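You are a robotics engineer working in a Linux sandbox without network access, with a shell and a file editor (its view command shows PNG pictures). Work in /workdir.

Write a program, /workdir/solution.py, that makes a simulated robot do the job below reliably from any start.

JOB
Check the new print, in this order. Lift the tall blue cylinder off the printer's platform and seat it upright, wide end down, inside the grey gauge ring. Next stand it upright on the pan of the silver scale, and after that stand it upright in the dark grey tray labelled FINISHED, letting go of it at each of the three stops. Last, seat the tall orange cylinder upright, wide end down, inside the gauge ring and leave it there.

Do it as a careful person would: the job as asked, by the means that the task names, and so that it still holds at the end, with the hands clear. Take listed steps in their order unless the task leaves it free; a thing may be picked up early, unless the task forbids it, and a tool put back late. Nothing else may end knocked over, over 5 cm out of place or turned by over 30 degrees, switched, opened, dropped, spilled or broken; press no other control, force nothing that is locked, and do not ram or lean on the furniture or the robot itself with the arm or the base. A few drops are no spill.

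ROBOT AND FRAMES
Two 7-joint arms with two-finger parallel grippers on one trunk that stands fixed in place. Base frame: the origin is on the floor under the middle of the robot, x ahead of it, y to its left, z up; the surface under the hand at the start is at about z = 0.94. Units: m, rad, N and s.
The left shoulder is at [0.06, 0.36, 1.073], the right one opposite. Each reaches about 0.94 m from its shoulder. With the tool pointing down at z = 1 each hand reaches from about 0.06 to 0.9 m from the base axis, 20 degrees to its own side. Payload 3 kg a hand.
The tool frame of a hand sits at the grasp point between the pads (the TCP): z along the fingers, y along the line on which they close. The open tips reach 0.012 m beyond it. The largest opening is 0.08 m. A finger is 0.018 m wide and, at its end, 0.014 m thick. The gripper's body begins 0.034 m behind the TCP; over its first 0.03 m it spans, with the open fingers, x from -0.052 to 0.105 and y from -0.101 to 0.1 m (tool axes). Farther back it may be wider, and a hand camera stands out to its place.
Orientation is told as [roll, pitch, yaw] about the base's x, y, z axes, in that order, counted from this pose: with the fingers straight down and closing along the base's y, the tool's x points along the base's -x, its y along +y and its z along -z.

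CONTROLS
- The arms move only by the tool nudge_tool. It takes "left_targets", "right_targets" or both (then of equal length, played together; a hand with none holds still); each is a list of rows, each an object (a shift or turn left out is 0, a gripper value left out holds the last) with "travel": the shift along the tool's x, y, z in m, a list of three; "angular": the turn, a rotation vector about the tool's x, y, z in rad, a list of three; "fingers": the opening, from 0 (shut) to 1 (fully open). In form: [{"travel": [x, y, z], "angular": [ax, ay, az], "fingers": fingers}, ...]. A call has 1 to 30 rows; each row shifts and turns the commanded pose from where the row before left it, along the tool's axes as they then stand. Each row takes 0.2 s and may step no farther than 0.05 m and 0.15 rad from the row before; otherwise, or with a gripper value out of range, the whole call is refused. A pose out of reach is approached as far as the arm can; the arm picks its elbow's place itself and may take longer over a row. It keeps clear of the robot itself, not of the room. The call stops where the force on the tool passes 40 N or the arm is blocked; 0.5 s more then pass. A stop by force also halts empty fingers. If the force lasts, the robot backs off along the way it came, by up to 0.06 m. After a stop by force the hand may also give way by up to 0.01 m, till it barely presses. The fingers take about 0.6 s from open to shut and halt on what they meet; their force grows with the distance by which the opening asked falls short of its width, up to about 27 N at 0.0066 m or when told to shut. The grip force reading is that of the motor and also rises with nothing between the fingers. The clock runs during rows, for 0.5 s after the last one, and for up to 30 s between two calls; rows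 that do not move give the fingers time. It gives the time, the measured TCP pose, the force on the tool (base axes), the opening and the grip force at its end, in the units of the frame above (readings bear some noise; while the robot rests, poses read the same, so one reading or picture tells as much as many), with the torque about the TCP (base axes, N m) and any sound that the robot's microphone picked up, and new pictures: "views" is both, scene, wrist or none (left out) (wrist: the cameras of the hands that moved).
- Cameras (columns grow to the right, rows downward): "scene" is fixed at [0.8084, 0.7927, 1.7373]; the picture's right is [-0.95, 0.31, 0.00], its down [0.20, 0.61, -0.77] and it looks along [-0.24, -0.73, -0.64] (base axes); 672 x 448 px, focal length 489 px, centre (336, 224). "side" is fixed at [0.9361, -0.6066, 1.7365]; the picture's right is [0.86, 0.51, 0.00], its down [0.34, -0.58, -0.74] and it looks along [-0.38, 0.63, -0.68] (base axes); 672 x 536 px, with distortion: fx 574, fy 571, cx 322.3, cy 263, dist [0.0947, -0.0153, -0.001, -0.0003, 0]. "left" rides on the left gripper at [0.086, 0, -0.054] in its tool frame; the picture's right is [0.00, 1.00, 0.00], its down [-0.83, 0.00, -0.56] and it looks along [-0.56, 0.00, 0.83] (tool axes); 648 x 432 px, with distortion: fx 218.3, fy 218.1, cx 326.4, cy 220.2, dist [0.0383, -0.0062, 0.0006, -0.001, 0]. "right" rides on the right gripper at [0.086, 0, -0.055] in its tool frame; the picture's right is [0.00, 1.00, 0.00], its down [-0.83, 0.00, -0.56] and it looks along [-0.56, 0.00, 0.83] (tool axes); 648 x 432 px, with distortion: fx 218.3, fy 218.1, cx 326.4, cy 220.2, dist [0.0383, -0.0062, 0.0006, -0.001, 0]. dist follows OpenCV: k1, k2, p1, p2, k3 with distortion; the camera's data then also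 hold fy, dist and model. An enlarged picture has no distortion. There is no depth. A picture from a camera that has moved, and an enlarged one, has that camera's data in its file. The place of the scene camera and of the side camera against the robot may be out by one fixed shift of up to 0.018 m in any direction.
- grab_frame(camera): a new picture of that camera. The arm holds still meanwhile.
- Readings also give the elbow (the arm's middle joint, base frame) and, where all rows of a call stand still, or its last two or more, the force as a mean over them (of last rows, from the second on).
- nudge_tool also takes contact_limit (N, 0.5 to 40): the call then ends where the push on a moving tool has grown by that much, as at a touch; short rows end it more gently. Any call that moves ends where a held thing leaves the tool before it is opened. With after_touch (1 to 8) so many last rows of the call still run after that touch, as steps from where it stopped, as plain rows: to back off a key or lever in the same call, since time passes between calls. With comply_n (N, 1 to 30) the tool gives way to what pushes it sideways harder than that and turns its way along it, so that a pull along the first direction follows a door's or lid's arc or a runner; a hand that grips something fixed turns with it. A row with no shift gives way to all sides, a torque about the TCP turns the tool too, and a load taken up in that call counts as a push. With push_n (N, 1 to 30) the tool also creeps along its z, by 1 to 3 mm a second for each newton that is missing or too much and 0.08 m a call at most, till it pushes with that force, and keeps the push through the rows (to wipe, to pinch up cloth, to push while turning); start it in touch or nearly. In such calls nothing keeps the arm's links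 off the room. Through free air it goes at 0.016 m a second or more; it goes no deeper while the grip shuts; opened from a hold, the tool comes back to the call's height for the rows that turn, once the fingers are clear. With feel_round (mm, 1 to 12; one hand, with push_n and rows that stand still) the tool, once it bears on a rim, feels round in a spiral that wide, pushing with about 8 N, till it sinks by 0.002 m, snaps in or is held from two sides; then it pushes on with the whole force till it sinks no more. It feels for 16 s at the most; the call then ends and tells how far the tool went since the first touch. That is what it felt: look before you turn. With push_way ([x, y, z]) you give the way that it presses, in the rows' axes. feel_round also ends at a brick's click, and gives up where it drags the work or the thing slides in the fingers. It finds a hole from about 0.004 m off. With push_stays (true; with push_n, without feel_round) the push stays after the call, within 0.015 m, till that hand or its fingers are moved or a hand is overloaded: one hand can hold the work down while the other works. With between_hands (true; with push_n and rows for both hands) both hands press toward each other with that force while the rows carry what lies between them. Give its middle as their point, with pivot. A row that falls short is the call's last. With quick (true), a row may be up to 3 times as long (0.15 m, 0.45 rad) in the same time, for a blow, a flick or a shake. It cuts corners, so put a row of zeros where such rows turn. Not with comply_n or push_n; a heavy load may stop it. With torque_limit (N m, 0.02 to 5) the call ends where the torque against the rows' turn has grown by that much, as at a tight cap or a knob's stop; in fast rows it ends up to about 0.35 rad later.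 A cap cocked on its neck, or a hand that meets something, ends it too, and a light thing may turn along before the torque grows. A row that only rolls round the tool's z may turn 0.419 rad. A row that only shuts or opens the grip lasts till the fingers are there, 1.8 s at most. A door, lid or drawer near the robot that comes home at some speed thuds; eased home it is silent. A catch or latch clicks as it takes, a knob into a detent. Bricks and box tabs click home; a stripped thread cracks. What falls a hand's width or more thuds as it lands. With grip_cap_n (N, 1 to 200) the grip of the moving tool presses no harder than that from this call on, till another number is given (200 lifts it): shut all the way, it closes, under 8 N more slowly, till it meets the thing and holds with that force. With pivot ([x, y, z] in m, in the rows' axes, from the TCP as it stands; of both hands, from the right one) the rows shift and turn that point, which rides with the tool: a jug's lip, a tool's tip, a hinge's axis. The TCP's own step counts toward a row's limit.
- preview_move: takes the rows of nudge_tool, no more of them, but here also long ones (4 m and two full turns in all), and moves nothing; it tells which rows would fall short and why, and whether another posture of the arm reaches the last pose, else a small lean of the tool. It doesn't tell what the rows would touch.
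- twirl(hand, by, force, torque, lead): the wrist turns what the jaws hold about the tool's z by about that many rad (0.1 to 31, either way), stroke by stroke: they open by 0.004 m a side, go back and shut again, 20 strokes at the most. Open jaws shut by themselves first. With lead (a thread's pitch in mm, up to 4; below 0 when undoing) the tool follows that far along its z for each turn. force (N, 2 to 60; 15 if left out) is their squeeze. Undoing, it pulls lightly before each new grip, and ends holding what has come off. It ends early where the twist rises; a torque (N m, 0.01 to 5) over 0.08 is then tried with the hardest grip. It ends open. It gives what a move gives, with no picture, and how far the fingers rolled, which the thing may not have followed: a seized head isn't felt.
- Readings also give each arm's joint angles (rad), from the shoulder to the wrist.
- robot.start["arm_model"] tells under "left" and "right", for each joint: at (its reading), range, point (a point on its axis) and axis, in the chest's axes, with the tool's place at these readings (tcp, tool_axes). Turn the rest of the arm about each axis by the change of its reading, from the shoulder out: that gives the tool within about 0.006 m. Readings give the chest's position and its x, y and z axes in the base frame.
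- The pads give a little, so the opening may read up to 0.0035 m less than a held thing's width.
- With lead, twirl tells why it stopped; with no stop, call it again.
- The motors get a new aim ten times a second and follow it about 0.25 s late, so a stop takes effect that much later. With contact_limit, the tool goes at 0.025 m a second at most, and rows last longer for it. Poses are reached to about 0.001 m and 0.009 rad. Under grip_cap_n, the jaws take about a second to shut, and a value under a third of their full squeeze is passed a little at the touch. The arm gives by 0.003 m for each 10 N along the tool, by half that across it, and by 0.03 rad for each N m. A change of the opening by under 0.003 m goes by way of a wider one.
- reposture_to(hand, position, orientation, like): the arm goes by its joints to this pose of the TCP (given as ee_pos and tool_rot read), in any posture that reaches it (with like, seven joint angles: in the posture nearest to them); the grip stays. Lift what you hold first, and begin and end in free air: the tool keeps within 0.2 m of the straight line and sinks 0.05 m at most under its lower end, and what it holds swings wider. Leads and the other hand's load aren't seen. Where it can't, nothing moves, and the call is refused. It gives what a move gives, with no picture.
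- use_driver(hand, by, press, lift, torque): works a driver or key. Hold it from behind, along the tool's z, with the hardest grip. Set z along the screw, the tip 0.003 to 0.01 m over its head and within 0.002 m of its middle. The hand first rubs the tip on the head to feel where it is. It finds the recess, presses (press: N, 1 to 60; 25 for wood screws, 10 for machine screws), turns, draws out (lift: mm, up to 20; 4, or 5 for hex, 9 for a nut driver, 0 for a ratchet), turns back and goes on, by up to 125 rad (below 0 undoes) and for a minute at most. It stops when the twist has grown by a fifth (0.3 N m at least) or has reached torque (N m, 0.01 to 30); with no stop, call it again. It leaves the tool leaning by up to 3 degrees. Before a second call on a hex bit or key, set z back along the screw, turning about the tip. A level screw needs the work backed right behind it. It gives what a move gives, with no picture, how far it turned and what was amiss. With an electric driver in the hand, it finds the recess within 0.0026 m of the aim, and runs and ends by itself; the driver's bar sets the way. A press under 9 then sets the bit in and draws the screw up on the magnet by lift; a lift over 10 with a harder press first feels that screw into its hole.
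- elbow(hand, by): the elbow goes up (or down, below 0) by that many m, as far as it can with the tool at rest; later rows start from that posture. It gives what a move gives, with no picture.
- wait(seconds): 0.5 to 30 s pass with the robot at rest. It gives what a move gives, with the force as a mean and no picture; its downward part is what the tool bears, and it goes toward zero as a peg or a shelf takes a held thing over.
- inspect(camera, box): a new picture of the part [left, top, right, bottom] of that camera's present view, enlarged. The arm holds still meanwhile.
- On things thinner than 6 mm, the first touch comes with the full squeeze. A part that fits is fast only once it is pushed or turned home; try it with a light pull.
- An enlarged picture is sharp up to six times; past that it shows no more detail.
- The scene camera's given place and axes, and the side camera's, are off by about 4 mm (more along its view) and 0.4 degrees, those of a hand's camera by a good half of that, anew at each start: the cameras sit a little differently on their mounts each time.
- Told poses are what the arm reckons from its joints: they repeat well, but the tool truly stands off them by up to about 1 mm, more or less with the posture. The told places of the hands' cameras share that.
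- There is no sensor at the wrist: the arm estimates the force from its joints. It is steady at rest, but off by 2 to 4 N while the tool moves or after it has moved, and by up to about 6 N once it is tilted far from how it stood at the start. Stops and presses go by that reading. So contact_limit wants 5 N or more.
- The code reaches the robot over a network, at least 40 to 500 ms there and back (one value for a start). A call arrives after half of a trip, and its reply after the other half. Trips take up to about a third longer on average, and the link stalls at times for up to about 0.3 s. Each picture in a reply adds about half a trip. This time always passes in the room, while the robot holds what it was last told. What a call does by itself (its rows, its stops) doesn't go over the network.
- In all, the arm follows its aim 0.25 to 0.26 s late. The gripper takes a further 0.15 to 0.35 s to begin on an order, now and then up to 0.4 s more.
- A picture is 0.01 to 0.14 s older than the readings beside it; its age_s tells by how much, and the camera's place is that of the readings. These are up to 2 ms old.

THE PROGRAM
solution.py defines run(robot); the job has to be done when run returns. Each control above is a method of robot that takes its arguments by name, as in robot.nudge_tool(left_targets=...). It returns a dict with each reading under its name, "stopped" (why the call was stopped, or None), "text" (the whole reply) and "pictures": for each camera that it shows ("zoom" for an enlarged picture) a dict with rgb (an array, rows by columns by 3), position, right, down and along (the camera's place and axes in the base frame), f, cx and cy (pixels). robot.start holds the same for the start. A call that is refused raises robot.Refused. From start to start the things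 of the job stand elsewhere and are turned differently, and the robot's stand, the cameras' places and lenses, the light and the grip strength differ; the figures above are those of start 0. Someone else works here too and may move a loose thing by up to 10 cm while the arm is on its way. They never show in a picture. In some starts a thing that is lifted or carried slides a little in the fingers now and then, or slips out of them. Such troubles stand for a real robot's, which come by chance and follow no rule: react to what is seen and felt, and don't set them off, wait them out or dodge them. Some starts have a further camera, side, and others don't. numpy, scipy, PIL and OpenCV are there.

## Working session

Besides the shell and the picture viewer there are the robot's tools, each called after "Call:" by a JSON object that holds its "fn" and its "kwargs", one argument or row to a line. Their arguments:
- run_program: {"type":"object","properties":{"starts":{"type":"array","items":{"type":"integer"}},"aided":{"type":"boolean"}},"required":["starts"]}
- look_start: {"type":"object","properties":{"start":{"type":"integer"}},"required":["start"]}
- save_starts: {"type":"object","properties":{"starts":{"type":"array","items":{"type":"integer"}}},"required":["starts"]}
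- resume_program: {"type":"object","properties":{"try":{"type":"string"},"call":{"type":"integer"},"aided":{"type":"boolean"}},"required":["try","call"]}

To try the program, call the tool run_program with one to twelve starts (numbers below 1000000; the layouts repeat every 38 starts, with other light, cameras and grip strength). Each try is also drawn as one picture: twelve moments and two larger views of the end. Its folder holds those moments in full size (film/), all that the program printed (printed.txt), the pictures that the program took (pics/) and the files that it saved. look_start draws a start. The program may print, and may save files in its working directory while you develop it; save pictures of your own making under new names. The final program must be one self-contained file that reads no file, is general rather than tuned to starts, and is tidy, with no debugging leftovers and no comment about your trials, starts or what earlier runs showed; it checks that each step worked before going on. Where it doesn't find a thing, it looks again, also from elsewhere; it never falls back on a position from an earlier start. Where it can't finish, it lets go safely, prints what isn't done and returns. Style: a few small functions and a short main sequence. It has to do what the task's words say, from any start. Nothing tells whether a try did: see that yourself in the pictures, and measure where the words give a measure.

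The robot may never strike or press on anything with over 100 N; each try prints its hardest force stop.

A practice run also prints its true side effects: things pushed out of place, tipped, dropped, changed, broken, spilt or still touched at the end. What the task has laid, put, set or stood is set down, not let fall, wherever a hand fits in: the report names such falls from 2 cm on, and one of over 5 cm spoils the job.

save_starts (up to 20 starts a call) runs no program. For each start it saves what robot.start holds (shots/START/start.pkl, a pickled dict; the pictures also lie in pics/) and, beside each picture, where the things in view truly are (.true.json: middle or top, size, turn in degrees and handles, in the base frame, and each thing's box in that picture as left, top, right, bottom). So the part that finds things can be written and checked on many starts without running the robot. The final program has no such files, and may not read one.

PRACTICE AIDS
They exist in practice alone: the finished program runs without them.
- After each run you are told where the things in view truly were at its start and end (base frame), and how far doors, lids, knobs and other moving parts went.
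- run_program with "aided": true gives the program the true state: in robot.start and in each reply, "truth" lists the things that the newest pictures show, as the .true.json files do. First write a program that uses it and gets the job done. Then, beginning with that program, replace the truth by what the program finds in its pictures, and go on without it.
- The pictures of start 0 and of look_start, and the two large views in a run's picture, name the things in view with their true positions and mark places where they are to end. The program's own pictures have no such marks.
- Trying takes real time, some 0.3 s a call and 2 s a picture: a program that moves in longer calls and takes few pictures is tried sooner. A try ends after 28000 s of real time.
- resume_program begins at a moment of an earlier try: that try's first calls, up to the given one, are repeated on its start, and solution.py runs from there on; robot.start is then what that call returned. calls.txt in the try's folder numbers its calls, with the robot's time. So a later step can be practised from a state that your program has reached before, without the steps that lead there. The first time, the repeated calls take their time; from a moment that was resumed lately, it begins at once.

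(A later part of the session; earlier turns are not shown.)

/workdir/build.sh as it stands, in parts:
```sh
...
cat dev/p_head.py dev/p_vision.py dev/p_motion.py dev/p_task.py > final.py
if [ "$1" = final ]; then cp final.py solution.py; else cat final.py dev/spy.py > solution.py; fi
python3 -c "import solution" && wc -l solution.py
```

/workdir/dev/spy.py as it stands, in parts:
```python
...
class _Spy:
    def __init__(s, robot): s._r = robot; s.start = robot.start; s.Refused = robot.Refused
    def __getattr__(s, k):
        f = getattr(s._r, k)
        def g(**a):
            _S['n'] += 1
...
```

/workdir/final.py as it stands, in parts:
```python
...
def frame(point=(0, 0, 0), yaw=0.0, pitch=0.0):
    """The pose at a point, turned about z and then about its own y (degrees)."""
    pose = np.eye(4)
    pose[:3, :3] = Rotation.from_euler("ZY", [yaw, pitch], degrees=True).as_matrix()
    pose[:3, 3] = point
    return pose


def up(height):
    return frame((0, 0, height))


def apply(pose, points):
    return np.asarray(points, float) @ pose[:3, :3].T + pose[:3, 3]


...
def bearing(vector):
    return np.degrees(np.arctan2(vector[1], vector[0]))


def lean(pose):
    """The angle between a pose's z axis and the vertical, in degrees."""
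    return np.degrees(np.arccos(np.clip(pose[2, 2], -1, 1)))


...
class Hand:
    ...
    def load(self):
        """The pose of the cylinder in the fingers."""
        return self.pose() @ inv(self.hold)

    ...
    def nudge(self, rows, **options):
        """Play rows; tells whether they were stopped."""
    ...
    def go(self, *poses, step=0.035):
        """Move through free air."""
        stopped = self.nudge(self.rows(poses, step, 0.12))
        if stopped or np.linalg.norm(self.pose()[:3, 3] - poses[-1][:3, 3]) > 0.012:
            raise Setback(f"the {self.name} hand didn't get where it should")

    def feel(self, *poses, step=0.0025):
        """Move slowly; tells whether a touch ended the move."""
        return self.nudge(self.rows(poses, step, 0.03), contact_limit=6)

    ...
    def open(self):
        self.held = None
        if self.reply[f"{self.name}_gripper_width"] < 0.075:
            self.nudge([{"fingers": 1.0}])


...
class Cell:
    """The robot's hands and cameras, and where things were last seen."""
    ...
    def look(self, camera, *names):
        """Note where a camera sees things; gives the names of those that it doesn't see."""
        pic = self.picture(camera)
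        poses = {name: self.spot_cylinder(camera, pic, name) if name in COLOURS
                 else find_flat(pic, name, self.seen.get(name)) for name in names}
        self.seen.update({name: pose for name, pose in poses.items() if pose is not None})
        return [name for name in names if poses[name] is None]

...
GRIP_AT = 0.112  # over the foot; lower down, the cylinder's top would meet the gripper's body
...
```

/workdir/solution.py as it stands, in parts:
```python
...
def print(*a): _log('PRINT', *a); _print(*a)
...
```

Call:
{"fn": "run_program", "kwargs": {
  "starts": [7,8,9,10,11,12,13,14],
  "aided": true
}}

```text
start 7: the program ran to its end; ended at 306 s after 158 calls; force stops 0; side effects: none; picture: runs/015_start7/film.png
truly, at the start (base frame, m): cylinder middle [0.96, -0.267, 1.113], turned 90.0 degrees; gauge ring top [0.63, -0.08, 0.946], turned 90.0 degrees; bench scale pan top [0.512, -0.25, 0.958], turned 90.0 degrees; finished tray top [0.628, 0.222, 0.944], turned 166.0 degrees; cylinder middle [0.419, 0.237, 1.009], turned 40.0 degrees; finished tray middle [0.628, 0.222, 0.957], turned 166.0 degrees
truly, at the end (base frame, m): cylinder middle [0.625, 0.222, 1.013], turned 150.0 degrees; gauge ring top [0.642, -0.074, 0.946], turned 90.0 degrees; bench scale pan top [0.512, -0.25, 0.958], turned 90.0 degrees; finished tray top [0.628, 0.222, 0.944], turned 166.0 degrees; cylinder middle [0.642, -0.074, 1.015], turned 8.0 degrees
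truly, parts that move: print head slides from -5 (shut) to 125 (open) mm: -0 at the start, -0 to -0 on the way, -0 at the end; filament feed lever turns from 0 (shut) to 60 (open) degrees: -0 at the start, -0 to -0 on the way, -0 at the end; upright cable chain slides from -2 (shut) to 168 (open) mm: 0 at the start, 0 to 0.1 on the way, 0.1 at the end; print platform slides from 0 (shut) to 160 (open) mm: 0 at the start, 0 to 0 on the way, -0 at the end; printer gantry slides from 0 (shut) to 168 (open) mm: 0 at the start, 0 to 0.1 on the way, 0.1 at the end; printer stop key slides from 0 (shut) to 3 (open) mm: -0 at the start, -0 to -0 on the way, -0 at the end; printer heat key slides from 0 (shut) to 3 (open) mm: -0 at the start, -0 to -0 on the way, -0 at the end; printer park key slides from 0 (shut) to 3 (open) mm: -0 at the start, -0 to -0 on the way, -0 at the end

start 8: the program ran to its end; ended at 180 s after 111 calls; force stops 0; side effects: none; picture: runs/015_start8/film.png
truly, at the start (base frame, m): cylinder middle [0.91, -0.217, 1.113], turned 90.0 degrees; gauge ring top [0.58, -0.03, 0.946], turned 90.0 degrees; bench scale pan top [0.462, -0.2, 0.958], turned 90.0 degrees; finished tray top [0.563, 0.156, 0.944], turned -24.0 degrees; cylinder middle [0.35, 0.0, 1.009], turned 75.0 degrees; bench scale middle [0.48, -0.2, 0.949], turned 90.0 degrees; bench scale tare button middle [0.566, -0.145, 0.959], slid to -0.0 (shut 0.0, open 0.002); finished tray middle [0.563, 0.156, 0.957], turned -24.0 degrees; gauge ring middle [0.58, -0.03, 0.952], turned 90.0 degrees
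truly, at the end (base frame, m): cylinder middle [0.566, 0.153, 1.013], turned 138.0 degrees; gauge ring top [0.588, -0.02, 0.946], turned 90.0 degrees; bench scale pan top [0.462, -0.2, 0.958], turned 90.0 degrees; finished tray top [0.563, 0.156, 0.944], turned -24.0 degrees; cylinder middle [0.588, -0.019, 1.015], turned 57.0 degrees
truly, parts that move: bench scale tare button slides from 0 (shut) to 2 (open) mm: -0 at the start, -0 to -0 on the way, -0 at the end; print head slides from -5 (shut) to 125 (open) mm: -0 at the start, -0 to -0 on the way, -0 at the end; filament feed lever turns from 0 (shut) to 60 (open) degrees: -0 at the start, -0 to -0 on the way, -0 at the end; upright cable chain slides from -2 (shut) to 168 (open) mm: 0 at the start, 0 to 0 on the way, 0 at the end; print platform slides from 0 (shut) to 160 (open) mm: 0 at the start, 0 to 0 on the way, 0 at the end; printer gantry slides from 0 (shut) to 168 (open) mm: 0 at the start, 0 to 0.1 on the way, 0.1 at the end; printer stop key slides from 0 (shut) to 3 (open) mm: -0 at the start, -0 to -0 on the way, -0 at the end; printer heat key slides from 0 (shut) to 3 (open) mm: -0 at the start, -0 to -0 on the way, -0 at the end

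start 9: the program ran to its end; ended at 189 s after 115 calls; force stops 0; side effects: none; picture: runs/015_start9/film.png
truly, at the start (base frame, m): cylinder middle [0.86, -0.217, 1.113], turned 90.0 degrees; gauge ring top [0.53, -0.03, 0.946], turned 90.0 degrees; bench scale pan top [0.412, -0.2, 0.958], turned 90.0 degrees; finished tray top [0.547, 0.264, 0.944], turned 101.0 degrees; cylinder middle [0.374, 0.208, 1.009], turned -131.0 degrees; bench scale tare button middle [0.516, -0.145, 0.959], slid to -0.0 (shut 0.0, open 0.002); finished tray middle [0.547, 0.264, 0.957], turned 101.0 degrees; bench scale middle [0.43, -0.2, 0.949], turned 90.0 degrees; gauge ring middle [0.53, -0.03, 0.952], turned 90.0 degrees; cube with shifted layers middle [0.681, 0.277, 0.952], turned 136.0 degrees; filament feed lever middle [0.935, -0.196, 1.361], turned to -0.0 degrees (shut 0.0, open 60.0); end of the filament strand middle [0.935, -0.163, 1.38], turned 90.0 degrees; glue stick cap middle [0.79, 0.285, 1.022], turned -100.0 degrees; print head middle [0.954, -0.173, 1.289], slid to -0.0 (shut -0.005, open 0.125); print platform middle [0.86, -0.217, 1.036], slid to 0.0 (shut 0.0, open 0.16); printer stop key middle [0.881, -0.038, 1.112], slid to -0.0 (shut 0.0, open 0.003)
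truly, at the end (base frame, m): cylinder middle [0.541, 0.259, 1.013], turned 172.0 degrees; gauge ring top [0.544, -0.031, 0.946], turned 92.0 degrees; bench scale pan top [0.412, -0.2, 0.958], turned 90.0 degrees; finished tray top [0.547, 0.264, 0.944], turned 101.0 degrees; cylinder middle [0.544, -0.031, 1.015], turned -157.0 degrees; cone middle [0.533, 0.635, 0.971], turned 136.0 degrees
truly, parts that move: bench scale tare button slides from 0 (shut) to 2 (open) mm: -0 at the start, -0 to -0 on the way, -0 at the end; filament feed lever turns from 0 (shut) to 60 (open) degrees: -0 at the start, -0 to -0 on the way, -0 at the end; print head slides from -5 (shut) to 125 (open) mm: -0 at the start, -0 to -0 on the way, -0 at the end; print platform slides from 0 (shut) to 160 (open) mm: 0 at the start, 0 to 0 on the way, 0 at the end; printer stop key slides from 0 (shut) to 3 (open) mm: -0 at the start, -0 to -0 on the way, -0 at the end; upright cable chain slides from -2 (shut) to 168 (open) mm: 0 at the start, 0 to 0.1 on the way, 0.1 at the end; printer gantry slides from 0 (shut) to 168 (open) mm: 0 at the start, 0 to 0.1 on the way, 0.1 at the end; printer heat key slides from 0 (shut) to 3 (open) mm: -0 at the start, -0 to -0 on the way, -0 at the end

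start 10: the program ran to its end; ended at 184 s after 102 calls; force stops 0; side effects: blue cylinder tipped; blue cylinder was dropped, not set down; cylinder was let fall 10 cm into its place; picture: runs/015_start10/film.png
truly, at the start (base frame, m): cylinder middle [0.91, -0.217, 1.113], turned 90.0 degrees; gauge ring top [0.58, -0.03, 0.946], turned 90.0 degrees; bench scale pan top [0.462, -0.2, 0.958], turned 90.0 degrees; finished tray top [0.513, 0.166, 0.944], turned 94.0 degrees; cylinder middle [0.379, 0.226, 1.009], turned 113.0 degrees; finished tray middle [0.513, 0.166, 0.957], turned 94.0 degrees
truly, at the end (base frame, m): cylinder middle [0.42, 0.024, 0.964], turned 22.0 degrees; gauge ring top [0.586, -0.027, 0.946], turned 91.0 degrees; bench scale pan top [0.462, -0.2, 0.958], turned 90.0 degrees; finished tray top [0.513, 0.166, 0.944], turned 94.0 degrees; cylinder middle [0.379, 0.226, 1.009], turned 113.0 degrees
truly, parts that move: bench scale tare button slides from 0 (shut) to 2 (open) mm: -0 at the start, -0 to -0 on the way, -0 at the end; print head slides from -5 (shut) to 125 (open) mm: -0 at the start, -0 to -0 on the way, -0 at the end; filament feed lever turns from 0 (shut) to 60 (open) degrees: -0 at the start, -0 to -0 on the way, -0 at the end; print platform slides from 0 (shut) to 160 (open) mm: 0 at the start, 0 to 0 on the way, 0 at the end; upright cable chain slides from -2 (shut) to 168 (open) mm: 0 at the start, 0 to 0.1 on the way, 0.1 at the end; printer gantry slides from 0 (shut) to 168 (open) mm: 0 at the start, 0 to 0.2 on the way, 0.2 at the end; printer stop key slides from 0 (shut) to 3 (open) mm: -0 at the start, -0 to -0 on the way, -0 at the end; printer heat key slides from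 0 (shut) to 3 (open) mm: -0 at the start, -0 to -0 on the way, -0 at the end
Trying again: the blue cylinder slipped out of the fingers.
Trying again: the fingers missed the blue cylinder.
Trying again: the fingers missed the blue cylinder.
Trying again: the fingers missed the blue cylinder.
Not done: blue cylinder to the scale.
Not done: blue cylinder to the tray.
Not done: orange cylinder to the ring.

start 11: the program ran to its end; ended at 220 s after 112 calls; force stops 0; side effects: none; picture: runs/015_start11/film.png
truly, at the start (base frame, m): cylinder middle [0.96, -0.217, 1.113], turned 90.0 degrees; gauge ring top [0.63, -0.03, 0.946], turned 90.0 degrees; bench scale pan top [0.512, -0.2, 0.958], turned 90.0 degrees; finished tray top [0.617, 0.149, 0.944], turned -112.0 degrees; cylinder middle [0.355, 0.093, 1.009], turned 150.0 degrees; bench scale middle [0.53, -0.2, 0.949], turned 90.0 degrees; bench scale tare button middle [0.616, -0.145, 0.959], slid to -0.0 (shut 0.0, open 0.002); finished tray middle [0.617, 0.149, 0.957], turned -112.0 degrees; gauge ring middle [0.63, -0.03, 0.952], turned 90.0 degrees
truly, at the end (base frame, m): cylinder middle [0.614, 0.148, 1.013], turned 122.0 degrees; gauge ring top [0.641, -0.024, 0.946], turned 89.0 degrees; bench scale pan top [0.512, -0.2, 0.958], turned 90.0 degrees; finished tray top [0.617, 0.149, 0.944], turned -112.0 degrees; cylinder middle [0.642, -0.024, 1.015], turned 124.0 degrees
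truly, parts that move: bench scale tare button slides from 0 (shut) to 2 (open) mm: -0 at the start, -0 to -0 on the way, -0 at the end; print head slides from -5 (shut) to 125 (open) mm: -0 at the start, -0 to -0 on the way, -0 at the end; print platform slides from 0 (shut) to 160 (open) mm: 0 at the start, 0 to 0 on the way, 0 at the end; upright cable chain slides from -2 (shut) to 168 (open) mm: 0 at the start, 0 to 0.1 on the way, 0.1 at the end; printer gantry slides from 0 (shut) to 168 (open) mm: 0 at the start, 0 to 0.1 on the way, 0.1 at the end; printer stop key slides from 0 (shut) to 3 (open) mm: -0 at the start, -0 to -0 on the way, -0 at the end; printer heat key slides from 0 (shut) to 3 (open) mm: -0 at the start, -0 to -0 on the way, -0 at the end; printer park key slides from 0 (shut) to 3 (open) mm: -0 at the start, -0 to -0 on the way, -0 at the end

start 12: the program ran to its end; ended at 185 s after 116 calls; force stops 0; side effects: none; picture: runs/015_start12/film.png
truly, at the start (base frame, m): cylinder middle [0.96, -0.217, 1.113], turned 90.0 degrees; gauge ring top [0.63, -0.03, 0.946], turned 90.0 degrees; bench scale pan top [0.512, -0.2, 0.958], turned 90.0 degrees; finished tray top [0.625, 0.25, 0.944], turned -64.0 degrees; cylinder middle [0.379, 0.144, 1.009], turned 102.0 degrees; bench scale middle [0.53, -0.2, 0.949], turned 90.0 degrees; bench scale tare button middle [0.616, -0.145, 0.959], slid to -0.0 (shut 0.0, open 0.002)
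truly, at the end (base frame, m): cylinder middle [0.62, 0.252, 1.013], turned 143.0 degrees; gauge ring top [0.643, -0.022, 0.946], turned 90.0 degrees; bench scale pan top [0.512, -0.2, 0.958], turned 90.0 degrees; finished tray top [0.625, 0.25, 0.944], turned -64.0 degrees; cylinder middle [0.643, -0.022, 1.015], turned 76.0 degrees
truly, parts that move: bench scale tare button slides from 0 (shut) to 2 (open) mm: -0 at the start, -0 to -0 on the way, -0 at the end; print head slides from -5 (shut) to 125 (open) mm: -0 at the start, -0 to -0 on the way, -0 at the end; print platform slides from 0 (shut) to 160 (open) mm: 0 at the start, 0 to 0 on the way, -0 at the end; upright cable chain slides from -2 (shut) to 168 (open) mm: 0 at the start, 0 to 0.1 on the way, 0.1 at the end; printer gantry slides from 0 (shut) to 168 (open) mm: 0 at the start, 0 to 0.1 on the way, 0.1 at the end; printer stop key slides from 0 (shut) to 3 (open) mm: -0 at the start, -0 to -0 on the way, -0 at the end; printer heat key slides from 0 (shut) to 3 (open) mm: -0 at the start, -0 to -0 on the way, -0 at the end; printer park key slides from 0 (shut) to 3 (open) mm: -0 at the start, -0 to -0 on the way, -0 at the end

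start 13: the program ran to its end; ended at 222 s after 117 calls; force stops 0; side effects: none; picture: runs/015_start13/film.png
truly, at the start (base frame, m): cylinder middle [0.91, -0.167, 1.113], turned 90.0 degrees; gauge ring top [0.58, 0.02, 0.946], turned 90.0 degrees; bench scale pan top [0.462, -0.15, 0.958], turned 90.0 degrees; finished tray top [0.562, 0.258, 0.944], turned -69.0 degrees; cylinder middle [0.345, 0.378, 1.009], turned 152.0 degrees; bench scale tare button middle [0.566, -0.095, 0.959], slid to -0.0 (shut 0.0, open 0.002); bench scale middle [0.48, -0.15, 0.949], turned 90.0 degrees; gauge ring middle [0.58, 0.02, 0.952], turned 90.0 degrees; finished tray middle [0.562, 0.258, 0.957], turned -69.0 degrees
truly, at the end (base frame, m): cylinder middle [0.561, 0.265, 1.013], turned 145.0 degrees; gauge ring top [0.593, 0.016, 0.946], turned 90.0 degrees; bench scale pan top [0.462, -0.15, 0.958], turned 90.0 degrees; finished tray top [0.562, 0.258, 0.944], turned -69.0 degrees; cylinder middle [0.593, 0.016, 1.015], turned 114.0 degrees
truly, parts that move: bench scale tare button slides from 0 (shut) to 2 (open) mm: -0 at the start, -0 to -0 on the way, -0 at the end; print head slides from -5 (shut) to 125 (open) mm: -0 at the start, -0 to -0 on the way, -0 at the end; print platform slides from 0 (shut) to 160 (open) mm: 0 at the start, 0 to 0 on the way, 0 at the end; upright cable chain slides from -2 (shut) to 168 (open) mm: 0 at the start, 0 to 0.1 on the way, 0.1 at the end; printer gantry slides from 0 (shut) to 168 (open) mm: 0 at the start, 0 to 0.1 on the way, 0.1 at the end; printer stop key slides from 0 (shut) to 3 (open) mm: -0 at the start, -0 to -0 on the way, -0 at the end; printer heat key slides from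 0 (shut) to 3 (open) mm: -0 at the start, -0 to -0 on the way, -0 at the end; printer park key slides from 0 (shut) to 3 (open) mm: -0 at the start, -0 to -0 on the way, -0 at the end

start 14: the program ran to its end; ended at 189 s after 122 calls; force stops 0; side effects: none; picture: runs/015_start14/film.png
truly, at the start (base frame, m): cylinder middle [0.86, -0.217, 1.113], turned 90.0 degrees; gauge ring top [0.53, -0.03, 0.946], turned 90.0 degrees; bench scale pan top [0.412, -0.2, 0.958], turned 90.0 degrees; finished tray top [0.487, 0.197, 0.944], turned -151.0 degrees; cylinder middle [0.271, 0.133, 1.009], turned 3.0 degrees; bench scale tare button middle [0.516, -0.145, 0.959], slid to -0.0 (shut 0.0, open 0.002); bench scale middle [0.43, -0.2, 0.949], turned 90.0 degrees; finished tray middle [0.487, 0.197, 0.957], turned -151.0 degrees; end of the filament strand middle [0.935, -0.163, 1.38], turned 90.0 degrees; gauge ring middle [0.53, -0.03, 0.952], turned 90.0 degrees; print head middle [0.954, -0.173, 1.289], slid to -0.0 (shut -0.005, open 0.125)
truly, at the end (base frame, m): cylinder middle [0.488, 0.199, 1.013], turned 133.0 degrees; gauge ring top [0.541, -0.024, 0.946], turned 89.0 degrees; bench scale pan top [0.412, -0.2, 0.958], turned 90.0 degrees; finished tray top [0.487, 0.197, 0.944], turned -151.0 degrees; cylinder middle [0.541, -0.025, 1.015], turned -30.0 degrees; cone middle [0.533, 0.635, 0.971], turned 136.0 degrees
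truly, parts that move: bench scale tare button slides from 0 (shut) to 2 (open) mm: -0 at the start, -0 to -0 on the way, -0 at the end; print head slides from -5 (shut) to 125 (open) mm: -0 at the start, -0 to -0 on the way, -0 at the end; upright cable chain slides from -2 (shut) to 168 (open) mm: 0 at the start, 0 to 0 on the way, 0 at the end; print platform slides from 0 (shut) to 160 (open) mm: 0 at the start, 0 to 0 on the way, 0 at the end; printer gantry slides from 0 (shut) to 168 (open) mm: 0 at the start, 0 to 0.1 on the way, 0.1 at the end; printer stop key slides from 0 (shut) to 3 (open) mm: -0 at the start, -0 to -0 on the way, -0 at the end; printer heat key slides from 0 (shut) to 3 (open) mm: -0 at the start, -0 to -0 on the way, -0 at the end; printer park key slides from 0 (shut) to 3 (open) mm: -0 at the start, -0 to -0 on the way, -0 at the end
```

```bash
cd /workdir && sed -n 12,40p runs/015_start10/log.txt | cut -c1-230; sed -n 50,68p runs/015_start10/calls.txt | tr '\n' ';'; echo;  for s in 7 8 9 11 12 13 14; do echo == $s; grep -E "PRINT|False|preview|None" runs/015_start$s/log.txt | cut -c1-200; grep -c NONE runs/015_start$s/log.txt; done
```

```text
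[30 54s] set_down True foot (581.1,-28.5,945.4) yaw 32 clear 0.212
[34 59s] look right blue:(579.9,-28.8,945.2) err(-6.1,-2.0,-0.8)  ring:(577.5,-30.0,964.0) err(-9.5,-3.0,0.0) 1.5s
[37 65s] look right blue:(583.2,-23.3,946.8) err(-2.7,3.6,0.8)  scale:(475.0,-197.5,958.0) err(-5.0,2.5,0.0) orange:NONE 3.9s
[39 65s] look left orange:(380.5,223.1,936.6) err(1.2,-2.9,-3.4)  1.3s
[40 65s] PLAN blue scale right tilt 0 yaw 33 0.4s
[43 77s] look right blue:(583.4,-28.1,946.7) err(-3.2,-1.1,0.7)  1.4s
[46 81s] look right blue:(581.6,-28.5,948.8) err(-4.5,-1.7,2.8)  1.3s
[47 87s]   move right (582.5,-28.5,1061.2) F (-0.1,0.6,-0.5) w 0.0799  
[51 95s]   move right (369.5,-105.5,1122.0) F (-0.5,0.8,-1.5) w 0.0 STOP 7 (right hand): the held thing left the tool; the commanded pose is now the measured  
[51 95s] PRINT Trying again: the blue cylinder slipped out of the fingers.
[56 101s] look right blue:(454.0,-30.5,975.6) lean97 err(-4.9,1.8,3.1) truetilt 97 scale:(475.0,-197.5,958.0) err(-5.0,2.5,0.0) orange:NONE 3.4s
[58 101s] look left orange:(380.4,223.2,936.6) err(1.2,-2.9,-3.4)  1.3s
[59 101s] PLAN blue scale right tilt 0 yaw 40 0.4s
[62 111s] look right blue:(454.0,-33.6,973.4) lean96 err(-5.3,-1.5,1.7) truetilt 97 0.9s
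[65 114s] look right blue:(453.8,-33.9,974.9) lean97 err(-5.3,-1.6,2.4) truetilt 97 0.9s
[66 120s]   move right (453.5,-33.7,1086.8) F (-0.5,0.9,-0.8) w 0.0799  
[67 121s] PRINT Trying again: the fingers missed the blue cylinder.
[72 128s] look right blue:(453.9,-30.5,975.9) lean97 err(-5.1,1.8,3.3) truetilt 97 scale:(475.0,-197.5,958.0) err(-5.0,2.5,0.0) orange:NONE 3.3s
[74 128s] look left orange:(380.4,223.1,936.4) err(1.2,-3.0,-3.6)  1.5s
[75 128s] PLAN blue scale right tilt 0 yaw 40 0.4s
[78 138s] look right blue:(453.8,-33.6,974.2) lean97 err(-5.5,-1.4,2.3) truetilt 97 0.9s
[81 141s] look right blue:(453.7,-33.9,974.9) lean97 err(-5.4,-1.7,2.4) truetilt 97 1.0s
[82 147s]   move right (453.8,-34.5,1087.1) F (-1.2,-1.0,-0.5) w 0.08  
[83 148s] PRINT Trying again: the fingers missed the blue cylinder.
[88 155s] look right blue:(453.5,-30.7,975.8) lean97 err(-5.5,1.5,3.3) truetilt 97 scale:(475.0,-197.5,958.0) err(-5.0,2.5,0.0) orange:NONE 3.5s
[90 155s] look left orange:(380.4,223.2,936.6) err(1.2,-2.9,-3.4)  1.4s
[91 155s] PLAN blue scale right tilt 0 yaw 40 0.4s
[94 166s] look right blue:(454.0,-33.6,973.6) lean97 err(-5.3,-1.4,1.7) truetilt 97 1.1s
[97 170s] look right blue:(453.7,-33.9,974.8) lean97 err(-5.3,-1.6,2.3) truetilt 97 1.0s
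50 92.4 s nudge_tool;51 94.8 s nudge_tool;52 96.5 s nudge_tool;53 97.7 s nudge_tool;54 100.9 s nudge_tool;55 101.1 s grab_frame;56 101.8 s inspect;57 105.2 s grab_frame;58 106.0 s inspect;59 107.7 s preview_move;60 111.3 s nudge_tool;61 111.5 s grab_frame;62 112.0 s inspect;63 114.3 s nudge_tool;64 114.6 s grab_frame;65 115.1 s inspect;66 119.5 s nudge_tool;67 121.1 s nudge_tool;68 122.6 s nudge_tool;
== 7
[57 112s] set_down False foot (509.3,-255.2,1009.5) yaw 15 clear 0.389
[65 126s] set_down False foot (507.3,-245.5,1010.4) yaw 13 clear 0.379
[73 140s] set_down False foot (499.2,-253.1,1009.4) yaw 4 clear 0.384
[81 155s] set_down False foot (509.0,-250.1,1010.1) yaw 24 clear 0.379
[89 169s] set_down False foot (509.2,-242.3,1010.2) yaw 3 clear 0.374
5
== 8
1
== 9
4
== 11
[7 10s]   preview right hand would fall short: row 4, 5 (row 4: the arm is stretched; short by 0.007 m and 0.0 rad; another posture of the arm reaches the last pose)
1
== 12
[6 8s]   preview right hand would fall short: row 4, 5 (row 4: the arm is stretched; short by 0.004 m and 0.0 rad; another posture of the arm reaches the last pose)
3
== 13
4
== 14
5
```

View /workdir/runs/015_start10/film.png

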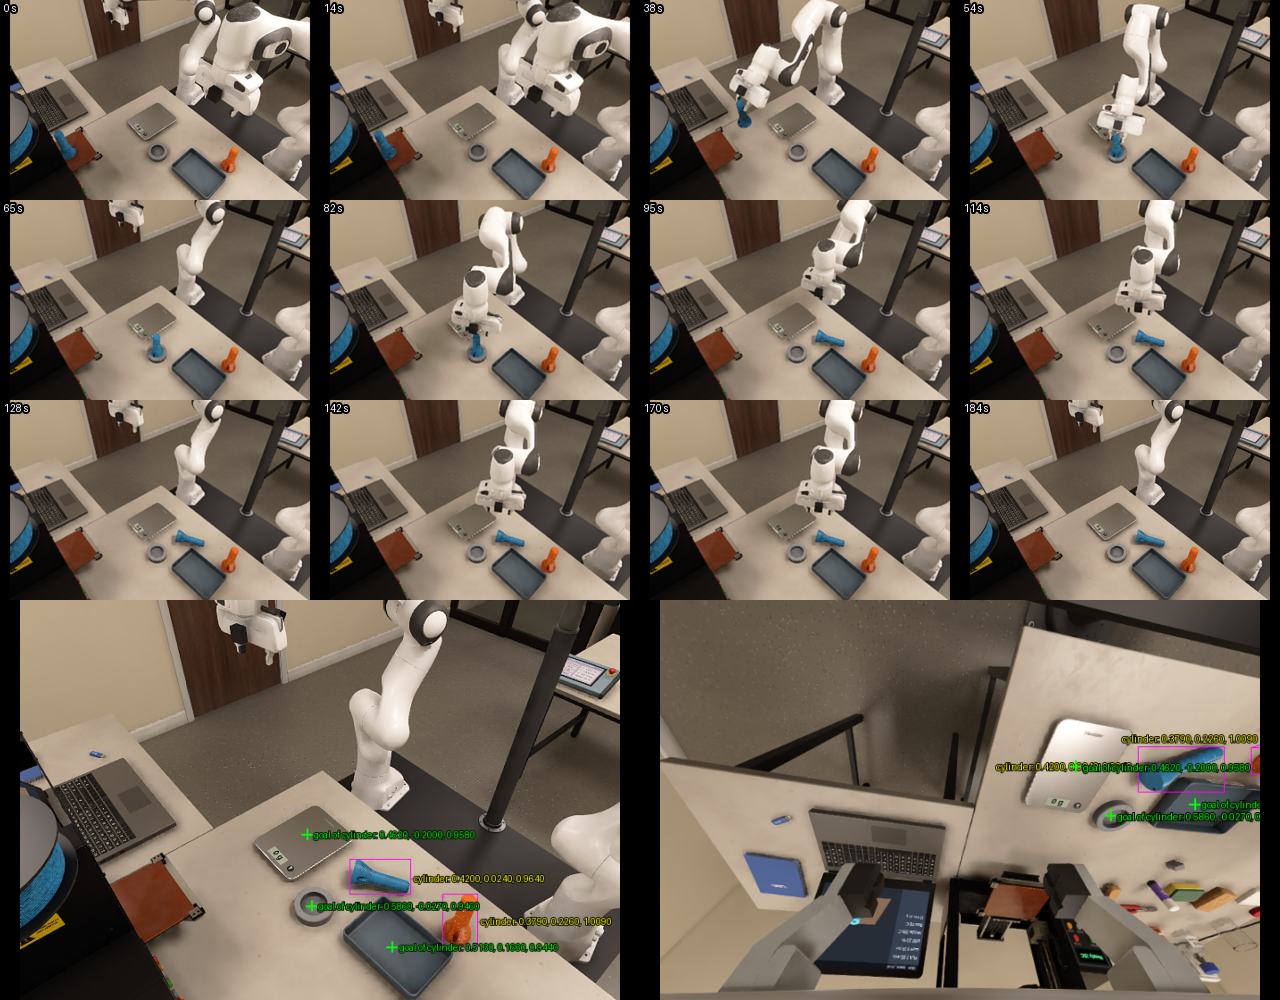

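```bash
cd /workdir && grep -A32 "PLAN blue scale" runs/015_start7/log.txt | cut -c1-170; grep -h hold runs/015*/log.txt | cut -c1-100 | awk '{print $7,$9,$11,$12,$13,$14}' | tr '\n' '|'
```

```text
[39 66s] PLAN blue scale right tilt 0 yaw 27 0.4s
[42 80s] look right blue:(632.1,-77.7,951.2) err(-5.7,-0.6,5.2)  1.4s
[45 84s] look right blue:(630.3,-77.9,952.5) err(-6.8,-1.0,6.5)  1.5s
[46 91s]   move right (630.4,-78.1,1064.1) F (0.5,-0.2,0.9) w 0.0799  
[51 99s] look right scale:(527.5,-255.0,958.0) err(-2.5,-5.0,0.0) 2.0s
[54 104s] hold tcp in cyl (1.1,-1.6,112.3) tilt 0.8 lean 1.1 err(-6.8,-0.2,5.4) truetilt 1
[56 109s]   move right (510.8,-256.9,1076.5) F (-0.3,-0.5,0.9) w 0.0322 STOP 5 (right hand): touch; the commanded pose now lies on the row's line, as far along as 
[57 112s] set_down False foot (509.3,-255.2,1009.5) yaw 15 clear 0.389
[59 114s] look right scale:(525.0,-245.0,958.0) err(-5.0,5.0,0.0) 2.0s
[62 118s] hold tcp in cyl (1.1,-0.7,111.6) tilt 0.5 lean 0.4 err(-6.7,-0.1,6.5) 
[64 124s]   move right (508.7,-246.0,1075.9) F (1.5,0.0,1.1) w 0.0322 STOP 5 (right hand): touch; the commanded pose now lies on the row's line, as far along as 
[65 126s] set_down False foot (507.3,-245.5,1010.4) yaw 13 clear 0.379
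[67 128s] look right scale:(517.5,-252.5,958.0) err(-12.5,-2.5,0.0) 2.1s
[70 132s] hold tcp in cyl (0.8,-1.4,112.1) tilt 0.4 lean 0.5 err(-7.1,1.1,6.5) truetilt 1
[72 138s]   move right (500.5,-253.7,1076.2) F (1.4,0.6,0.8) w 0.0322 STOP 5 (right hand): touch; the commanded pose now lies on the row's line, as far along as 
[73 140s] set_down False foot (499.2,-253.1,1009.4) yaw 4 clear 0.384
[75 142s] look right scale:(527.5,-250.0,958.0) err(-2.5,-0.0,0.0) 2.1s
[78 147s] hold tcp in cyl (0.9,-2.0,111.8) tilt 0.4 lean 0.3 err(-6.9,-1.2,6.3) 
[80 152s]   move right (510.9,-251.9,1076.3) F (0.6,-1.0,1.0) w 0.0322 STOP 4 (right hand): touch; the commanded pose now lies on the row's line, as far along as 
[81 155s] set_down False foot (509.0,-250.1,1010.1) yaw 24 clear 0.379
[83 157s] look right scale:(527.5,-242.5,958.0) err(-2.5,7.5,0.0) 2.1s
[86 161s] hold tcp in cyl (0.9,-0.8,112.1) tilt 0.2 lean 0.3 err(-7.1,1.0,6.3) 
[88 167s]   move right (510.4,-243.1,1076.3) F (0.3,0.3,1.1) w 0.0322 STOP 5 (right hand): touch; the commanded pose now lies on the row's line, as far along as 
[89 169s] set_down False foot (509.2,-242.3,1010.2) yaw 3 clear 0.374
[91 171s] look right scale:(525.0,-242.5,958.0) err(-5.0,7.5,0.0) 2.3s
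[94 176s] hold tcp in cyl (1.3,-2.2,112.9) tilt 0.4 lean 0.5 err(-6.2,-0.5,5.0) 
[96 182s]   move right (508.5,-243.9,1076.4) F (0.6,-1.2,0.6) w 0.0322 STOP 6 (right hand): touch; the commanded pose now lies on the row's line, as far along as 
[96 182s] set_down True foot (506.2,-242.8,963.5) yaw 25 clear 0.363
[100 187s] look right blue:(506.0,-242.8,964.4) err(-6.9,-0.9,6.4)  scale:(525.0,-250.0,958.0) err(-5.0,-0.0,0.0) 3.1s
[103 194s] look right blue:(504.9,-239.9,964.2) err(-7.9,1.9,6.2)  tray:(622.5,232.5,975.0) err(-5.5,10.5,0.0) orange:NONE 3.5s
[105 194s] look left orange:(418.8,235.2,943.7) err(-0.5,-2.0,3.7)  1.2s
[106 194s] PLAN blue tray right tilt 40 yaw 15 0.3s
[109 205s] look right blue:(503.1,-242.9,959.5) err(-9.8,-0.8,1.5)  1.2s
(-0.2,-1.4,112.6) 44.8 0.4 err(-5.8,-2.4,-1.0)  |(-0.7,0.3,112.3) 50.5 0.8 err(1.3,0.4,-1.1) truetilt 1|(0.8,-0.1,112.9) 9.3 0.7 err(-0.2,0.5,-1.3) truetilt 1|(-0.1,0.2,113.0) 19.5 0.5 err(0.4,-0.0,-1.1)  |(-1.0,-0.2,111.9) 10.3 0.4 err(0.2,0.9,-0.3)  |(-0.1,-0.4,111.9) 49.6 0.4 err(-6.4,-2.8,1.8)  |(0.9,-0.9,113.3) 9.5 0.8 err(-4.1,-0.2,5.8) truetilt 1|(0.4,1.3,112.8) 19.8 0.2 err(5.1,-1.7,-3.7)  |(1.1,-0.1,112.5) 20.1 0.2 err(-5.0,-1.9,5.9)  |(0.8,3.3,112.4) 45.2 0.3 err(1.5,-3.9,-1.8)  |(0.2,3.4,112.2) 0.8 0.7 err(-1.0,-4.4,-1.9) truetilt 1|(1.2,2.8,111.6) 9.7 0.8 err(-4.9,-2.1,2.5) truetilt 1|(-0.1,3.0,112.5) 0.5 0.6 err(-4.6,0.2,4.4) truetilt 1|(0.7,2.1,113.1) 44.7 0.4 err(2.6,-0.6,0.9)  |(1.5,1.4,111.4) 0.9 0.8 err(3.3,-0.3,0.3) truetilt 1|(1.0,1.9,111.4) 10.2 1.2 err(2.4,0.5,-0.4) truetilt 1|(-1.4,2.1,112.6) 0.7 0.6 err(3.0,0.5,-0.6)  |(-0.8,-0.7,111.2) 44.6 0.8 err(-8.7,-2.1,0.2) truetilt 1|(1.1,-1.6,112.3) 0.8 1.1 err(-6.8,-0.2,5.4) truetilt 1|(1.1,-0.7,111.6) 0.5 0.4 err(-6.7,-0.1,6.5)  |(0.8,-1.4,112.1) 0.4 0.5 err(-7.1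,1.1,6.5) truetilt 1|(0.9,-2.0,111.8) 0.4 0.3 err(-6.9,-1.2,6.3)  |(0.9,-0.8,112.1) 0.2 0.3 err(-7.1,1.0,6.3)  |(1.3,-2.2,112.9) 0.4 0.5 err(-6.2,-0.5,5.0)  |(-0.7,-2.5,110.8) 39.8 0.7 err(-6.3,-5.4,1.8) truetilt 1|(1.1,-1.7,111.1) 9.7 0.8 err(-8.0,-0.7,5.6) truetilt 1|(0.7,0.1,110.5) 44.9 0.3 err(-1.8,-2.2,-0.5)  |(0.2,-1.0,134.8) 0.8 0.6 err(-1.3,0.7,2.5) truetilt 1|(-0.9,-0.2,112.3) 10.1 0.6 err(-1.7,-0.9,2.6) truetilt 1|(0.4,-0.4,111.2) 0.0 0.2 err(-1.1,-0.1,3.9)  |(0.0,4.4,111.7) 44.7 0.8 err(-0.5,-4.6,-0.2) truetilt 1|(0.3,4.2,112.0) 0.4 0.3 err(-0.1,-4.7,0.4)  |(1.1,1.4,111.2) 9.8 0.4 err(6.2,-0.7,-1.1) truetilt 1|(-1.3,3.8,112.5) 0.2 0.3 err(0.2,-3.6,-0.1)  |
```

```bash
cd /workdir && cat > dev/e5.py <<'E'

def run(robot):
    cell = Cell(robot); h = cell.hands[0]
    print(robot.start['arm_model']['right']['range'] if 'arm_model' in robot.start else robot.start.keys())
    h.open(); h.go(frame((0.4, -0.05, 1.25), 30, 180))
    print(cell.look('right', 'blue'))
    def grasp():
        p = cell.seen['blue']; g = apply(p, [0, 0, GRIP_AT])
        return frame(g, bearing(p[:3, 2]), 180)
    for d in (0.14, 0.06):
        h.go(grasp() @ up(-d)); print(cell.look('right', 'blue'), cell.seen['blue'][:3, 3], lean(cell.seen['blue']))
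    g = grasp(); print(h.feel(g, step=0.005)); h.nudge([{'fingers': 0.0}]); print(h.reply['right_gripper_width'], h.reply['right_grasp_force'])
    def tell(tag):
        r = robot.grab_frame(camera='scene')
        print(tag, h.reply['right_gripper_width'], h.reply['right_grasp_force'], h.reply['right_wrist_force'], [(t['centre'], t['tilt']) for t in r['truth'] if t['name'] == 'cylinder'][:1])
    h.go(up(0.05) @ g, step=0.01); tell('5cm')
    h.go(up(0.13) @ g, step=0.01); tell('13cm')
    for cap in (12, 8, 5, 3, 2):
        h.nudge([{'fingers': 0.0}] * 5, grip_cap_n=cap); tell(cap)
    h.nudge([{'fingers': 0.0}] * 3, grip_cap_n=200); tell(200)
    robot.grab_frame(camera='right')
E
cat final.py dev/e5.py > solution.py; python3 - <<'E'
import pickle
s=pickle.load(open('/workdir/shots/10/start.pkl','rb')) if 1 else 0
print(s['arm_model']['right']['range'],s['arm_model']['right']['at'])
E
```

```text
[[-2.86234, 2.86234], [-1.72788, 1.72788], [-2.86234, 2.86234], [0.10472, 3.03687], [-2.86234, 2.86234], [-0.57596, 3.12414], [-3.64774, 2.07694]] [-0.68399, -0.40806, -0.06475, 1.94412, -0.02635, 1.60658, -0.74281]
```

Call:
{"fn": "resume_program", "kwargs": {
  "try": "015_start10",
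  "call": 51,
  "aided": true
}}

```text
start 10: the program crashed; ended at 99 s after 3 calls; force stops 0; side effects: blue cylinder tipped; blue cylinder was dropped, not set down; cylinder was let fall 10 cm into its place; picture: runs/016_start10/film.png
truly, at the start (base frame, m): cylinder middle [0.91, -0.217, 1.113], turned 90.0 degrees; gauge ring top [0.58, -0.03, 0.946], turned 90.0 degrees; bench scale pan top [0.462, -0.2, 0.958], turned 90.0 degrees; finished tray top [0.513, 0.166, 0.944], turned 94.0 degrees; cylinder middle [0.379, 0.226, 1.009], turned 113.0 degrees; finished tray middle [0.513, 0.166, 0.957], turned 94.0 degrees
truly, at the end (base frame, m): cylinder middle [0.42, 0.024, 0.964], turned 22.0 degrees; gauge ring top [0.586, -0.027, 0.946], turned 91.0 degrees; bench scale pan top [0.462, -0.2, 0.958], turned 90.0 degrees; finished tray top [0.513, 0.166, 0.944], turned 94.0 degrees; cylinder middle [0.379, 0.226, 1.009], turned 113.0 degrees; bench scale middle [0.48, -0.2, 0.949], turned 90.0 degrees; bench scale tare button middle [0.566, -0.145, 0.959], slid to -0.0 (shut 0.0, open 0.002); gauge ring middle [0.586, -0.027, 0.952], turned 91.0 degrees; finished tray middle [0.513, 0.166, 0.957], turned 94.0 degrees
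truly, parts that move: bench scale tare button slides from 0 (shut) to 2 (open) mm: -0 at the start, -0 to -0 on the way, -0 at the end; print head slides from -5 (shut) to 125 (open) mm: -0 at the start, -0 to -0 on the way, -0 at the end; filament feed lever turns from 0 (shut) to 60 (open) degrees: -0 at the start, -0 to -0 on the way, -0 at the end; print platform slides from 0 (shut) to 160 (open) mm: 0 at the start, 0 to 0 on the way, 0 at the end; printer gantry slides from 0 (shut) to 168 (open) mm: 0 at the start, 0 to 0.2 on the way, 0.2 at the end; printer stop key slides from 0 (shut) to 3 (open) mm: -0 at the start, -0 to -0 on the way, -0 at the end; printer heat key slides from 0 (shut) to 3 (open) mm: -0 at the start, -0 to -0 on the way, -0 at the end; printer park key slides from 0 (shut) to 3 (open) mm: -0 at the start, -0 to -0 on the way, -0 at the end
[[-2.86234, 2.86234], [-1.72788, 1.72788], [-2.86234, 2.86234], [0.10472, 3.03687], [-2.86234, 2.86234], [-0.57596, 3.12414], [-3.64774, 2.07694]]
Traceback (most recent call last):
  File "solution.py", line 755, in run
    print(cell.look('right', 'blue'))
          ~~~~~~~~~^^^^^^^^^^^^^^^^^
  File "solution.py", line 507, in look
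    pic = self.picture(camera)
  File "solution.py", line 488, in picture
    return balanced(self.robot.grab_frame(camera=camera)["pictures"][camera], self.gains[camera])
                                                                              ~~~~~~~~~~^^^^^^^^
KeyError: 'right'
```

```bash
cd /workdir && python3 - <<'E'
p='dev/spy.py'; s=open(p).read()
s=s.replace("def __init__(s, robot): s._r = robot; s.start = robot.start; s.Refused = robot.Refused",
"""def __init__(s, robot):
        s._r = robot; s.start = dict(robot.start); s.Refused = robot.Refused
        if 'scene' not in (s.start.get('pictures') or {}):
            s.start['pictures'] = {c: robot.grab_frame(camera=c)['pictures'][c] for c in ('left', 'right', 'scene')}""")
open(p,'w').write(s)
E
cat final.py dev/e5.py dev/spy.py | sed "s/^    print(robot.start\['arm_model.*//" > solution.py
```

```text
(no output)
```

Call:
{"fn": "resume_program", "kwargs": {
  "try": "015_start10",
  "call": 51,
  "aided": true
}}

```text
start 10: the program ran to its end; ended at 133 s after 32 calls; force stops 0; side effects: blue cylinder is still touched; picture: runs/017_start10/film.png
truly, at the start (base frame, m): cylinder middle [0.91, -0.217, 1.113], turned 90.0 degrees; gauge ring top [0.58, -0.03, 0.946], turned 90.0 degrees; bench scale pan top [0.462, -0.2, 0.958], turned 90.0 degrees; finished tray top [0.513, 0.166, 0.944], turned 94.0 degrees; cylinder middle [0.379, 0.226, 1.009], turned 113.0 degrees; finished tray middle [0.513, 0.166, 0.957], turned 94.0 degrees
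truly, at the end (base frame, m): cylinder middle [0.405, 0.042, 1.045], turned 90.0 degrees; gauge ring top [0.586, -0.027, 0.946], turned 91.0 degrees; bench scale pan top [0.462, -0.2, 0.958], turned 90.0 degrees; finished tray top [0.514, 0.167, 0.944], turned 94.0 degrees; cylinder middle [0.379, 0.226, 1.009], turned 113.0 degrees; finished tray middle [0.514, 0.167, 0.957], turned 94.0 degrees; gauge ring middle [0.586, -0.027, 0.952], turned 91.0 degrees; bench scale tare button middle [0.566, -0.145, 0.959], slid to -0.0 (shut 0.0, open 0.002); bench scale middle [0.48, -0.2, 0.949], turned 90.0 degrees; cube with shifted layers middle [0.731, 0.277, 0.952], turned 136.0 degrees
truly, parts that move: bench scale tare button slides from 0 (shut) to 2 (open) mm: -0 at the start, -0 to -0 on the way, -0 at the end
[]
[] [ 0.5 -0.   1. ] 96.64847001587916
[] [ 0.5 -0.   1. ] 97.09189953415847
False
0.032 27.1
5cm 0.032 26.6 [0.4, -1.1, -2.3] [([0.418, 0.024, 1.013], 97)]
13cm 0.0319 26.7 [0.2, 0.2, -1.8] [([0.418, 0.024, 1.094], 97)]
12 0.0322 11.4 [0.6, 0.8, -2.2] [([0.418, 0.024, 1.093], 96)]
8 0.0322 8.3 [-0.5, 0.3, -2.5] [([0.418, 0.023, 1.091], 94)]
5 0.0323 5.6 [-0.4, 0.1, -1.9] [([0.418, 0.023, 1.085], 86)]
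3 0.0324 3.0 [1.5, 0.1, -2.1] [([0.409, 0.037, 1.05], 36)]
2 0.0324 3.1 [0.3, -0.3, -2.1] [([0.406, 0.041, 1.046], 28)]
200 0.0321 26.2 [0.0, -1.2, -2.1] [([0.405, 0.042, 1.045], 27)]
```

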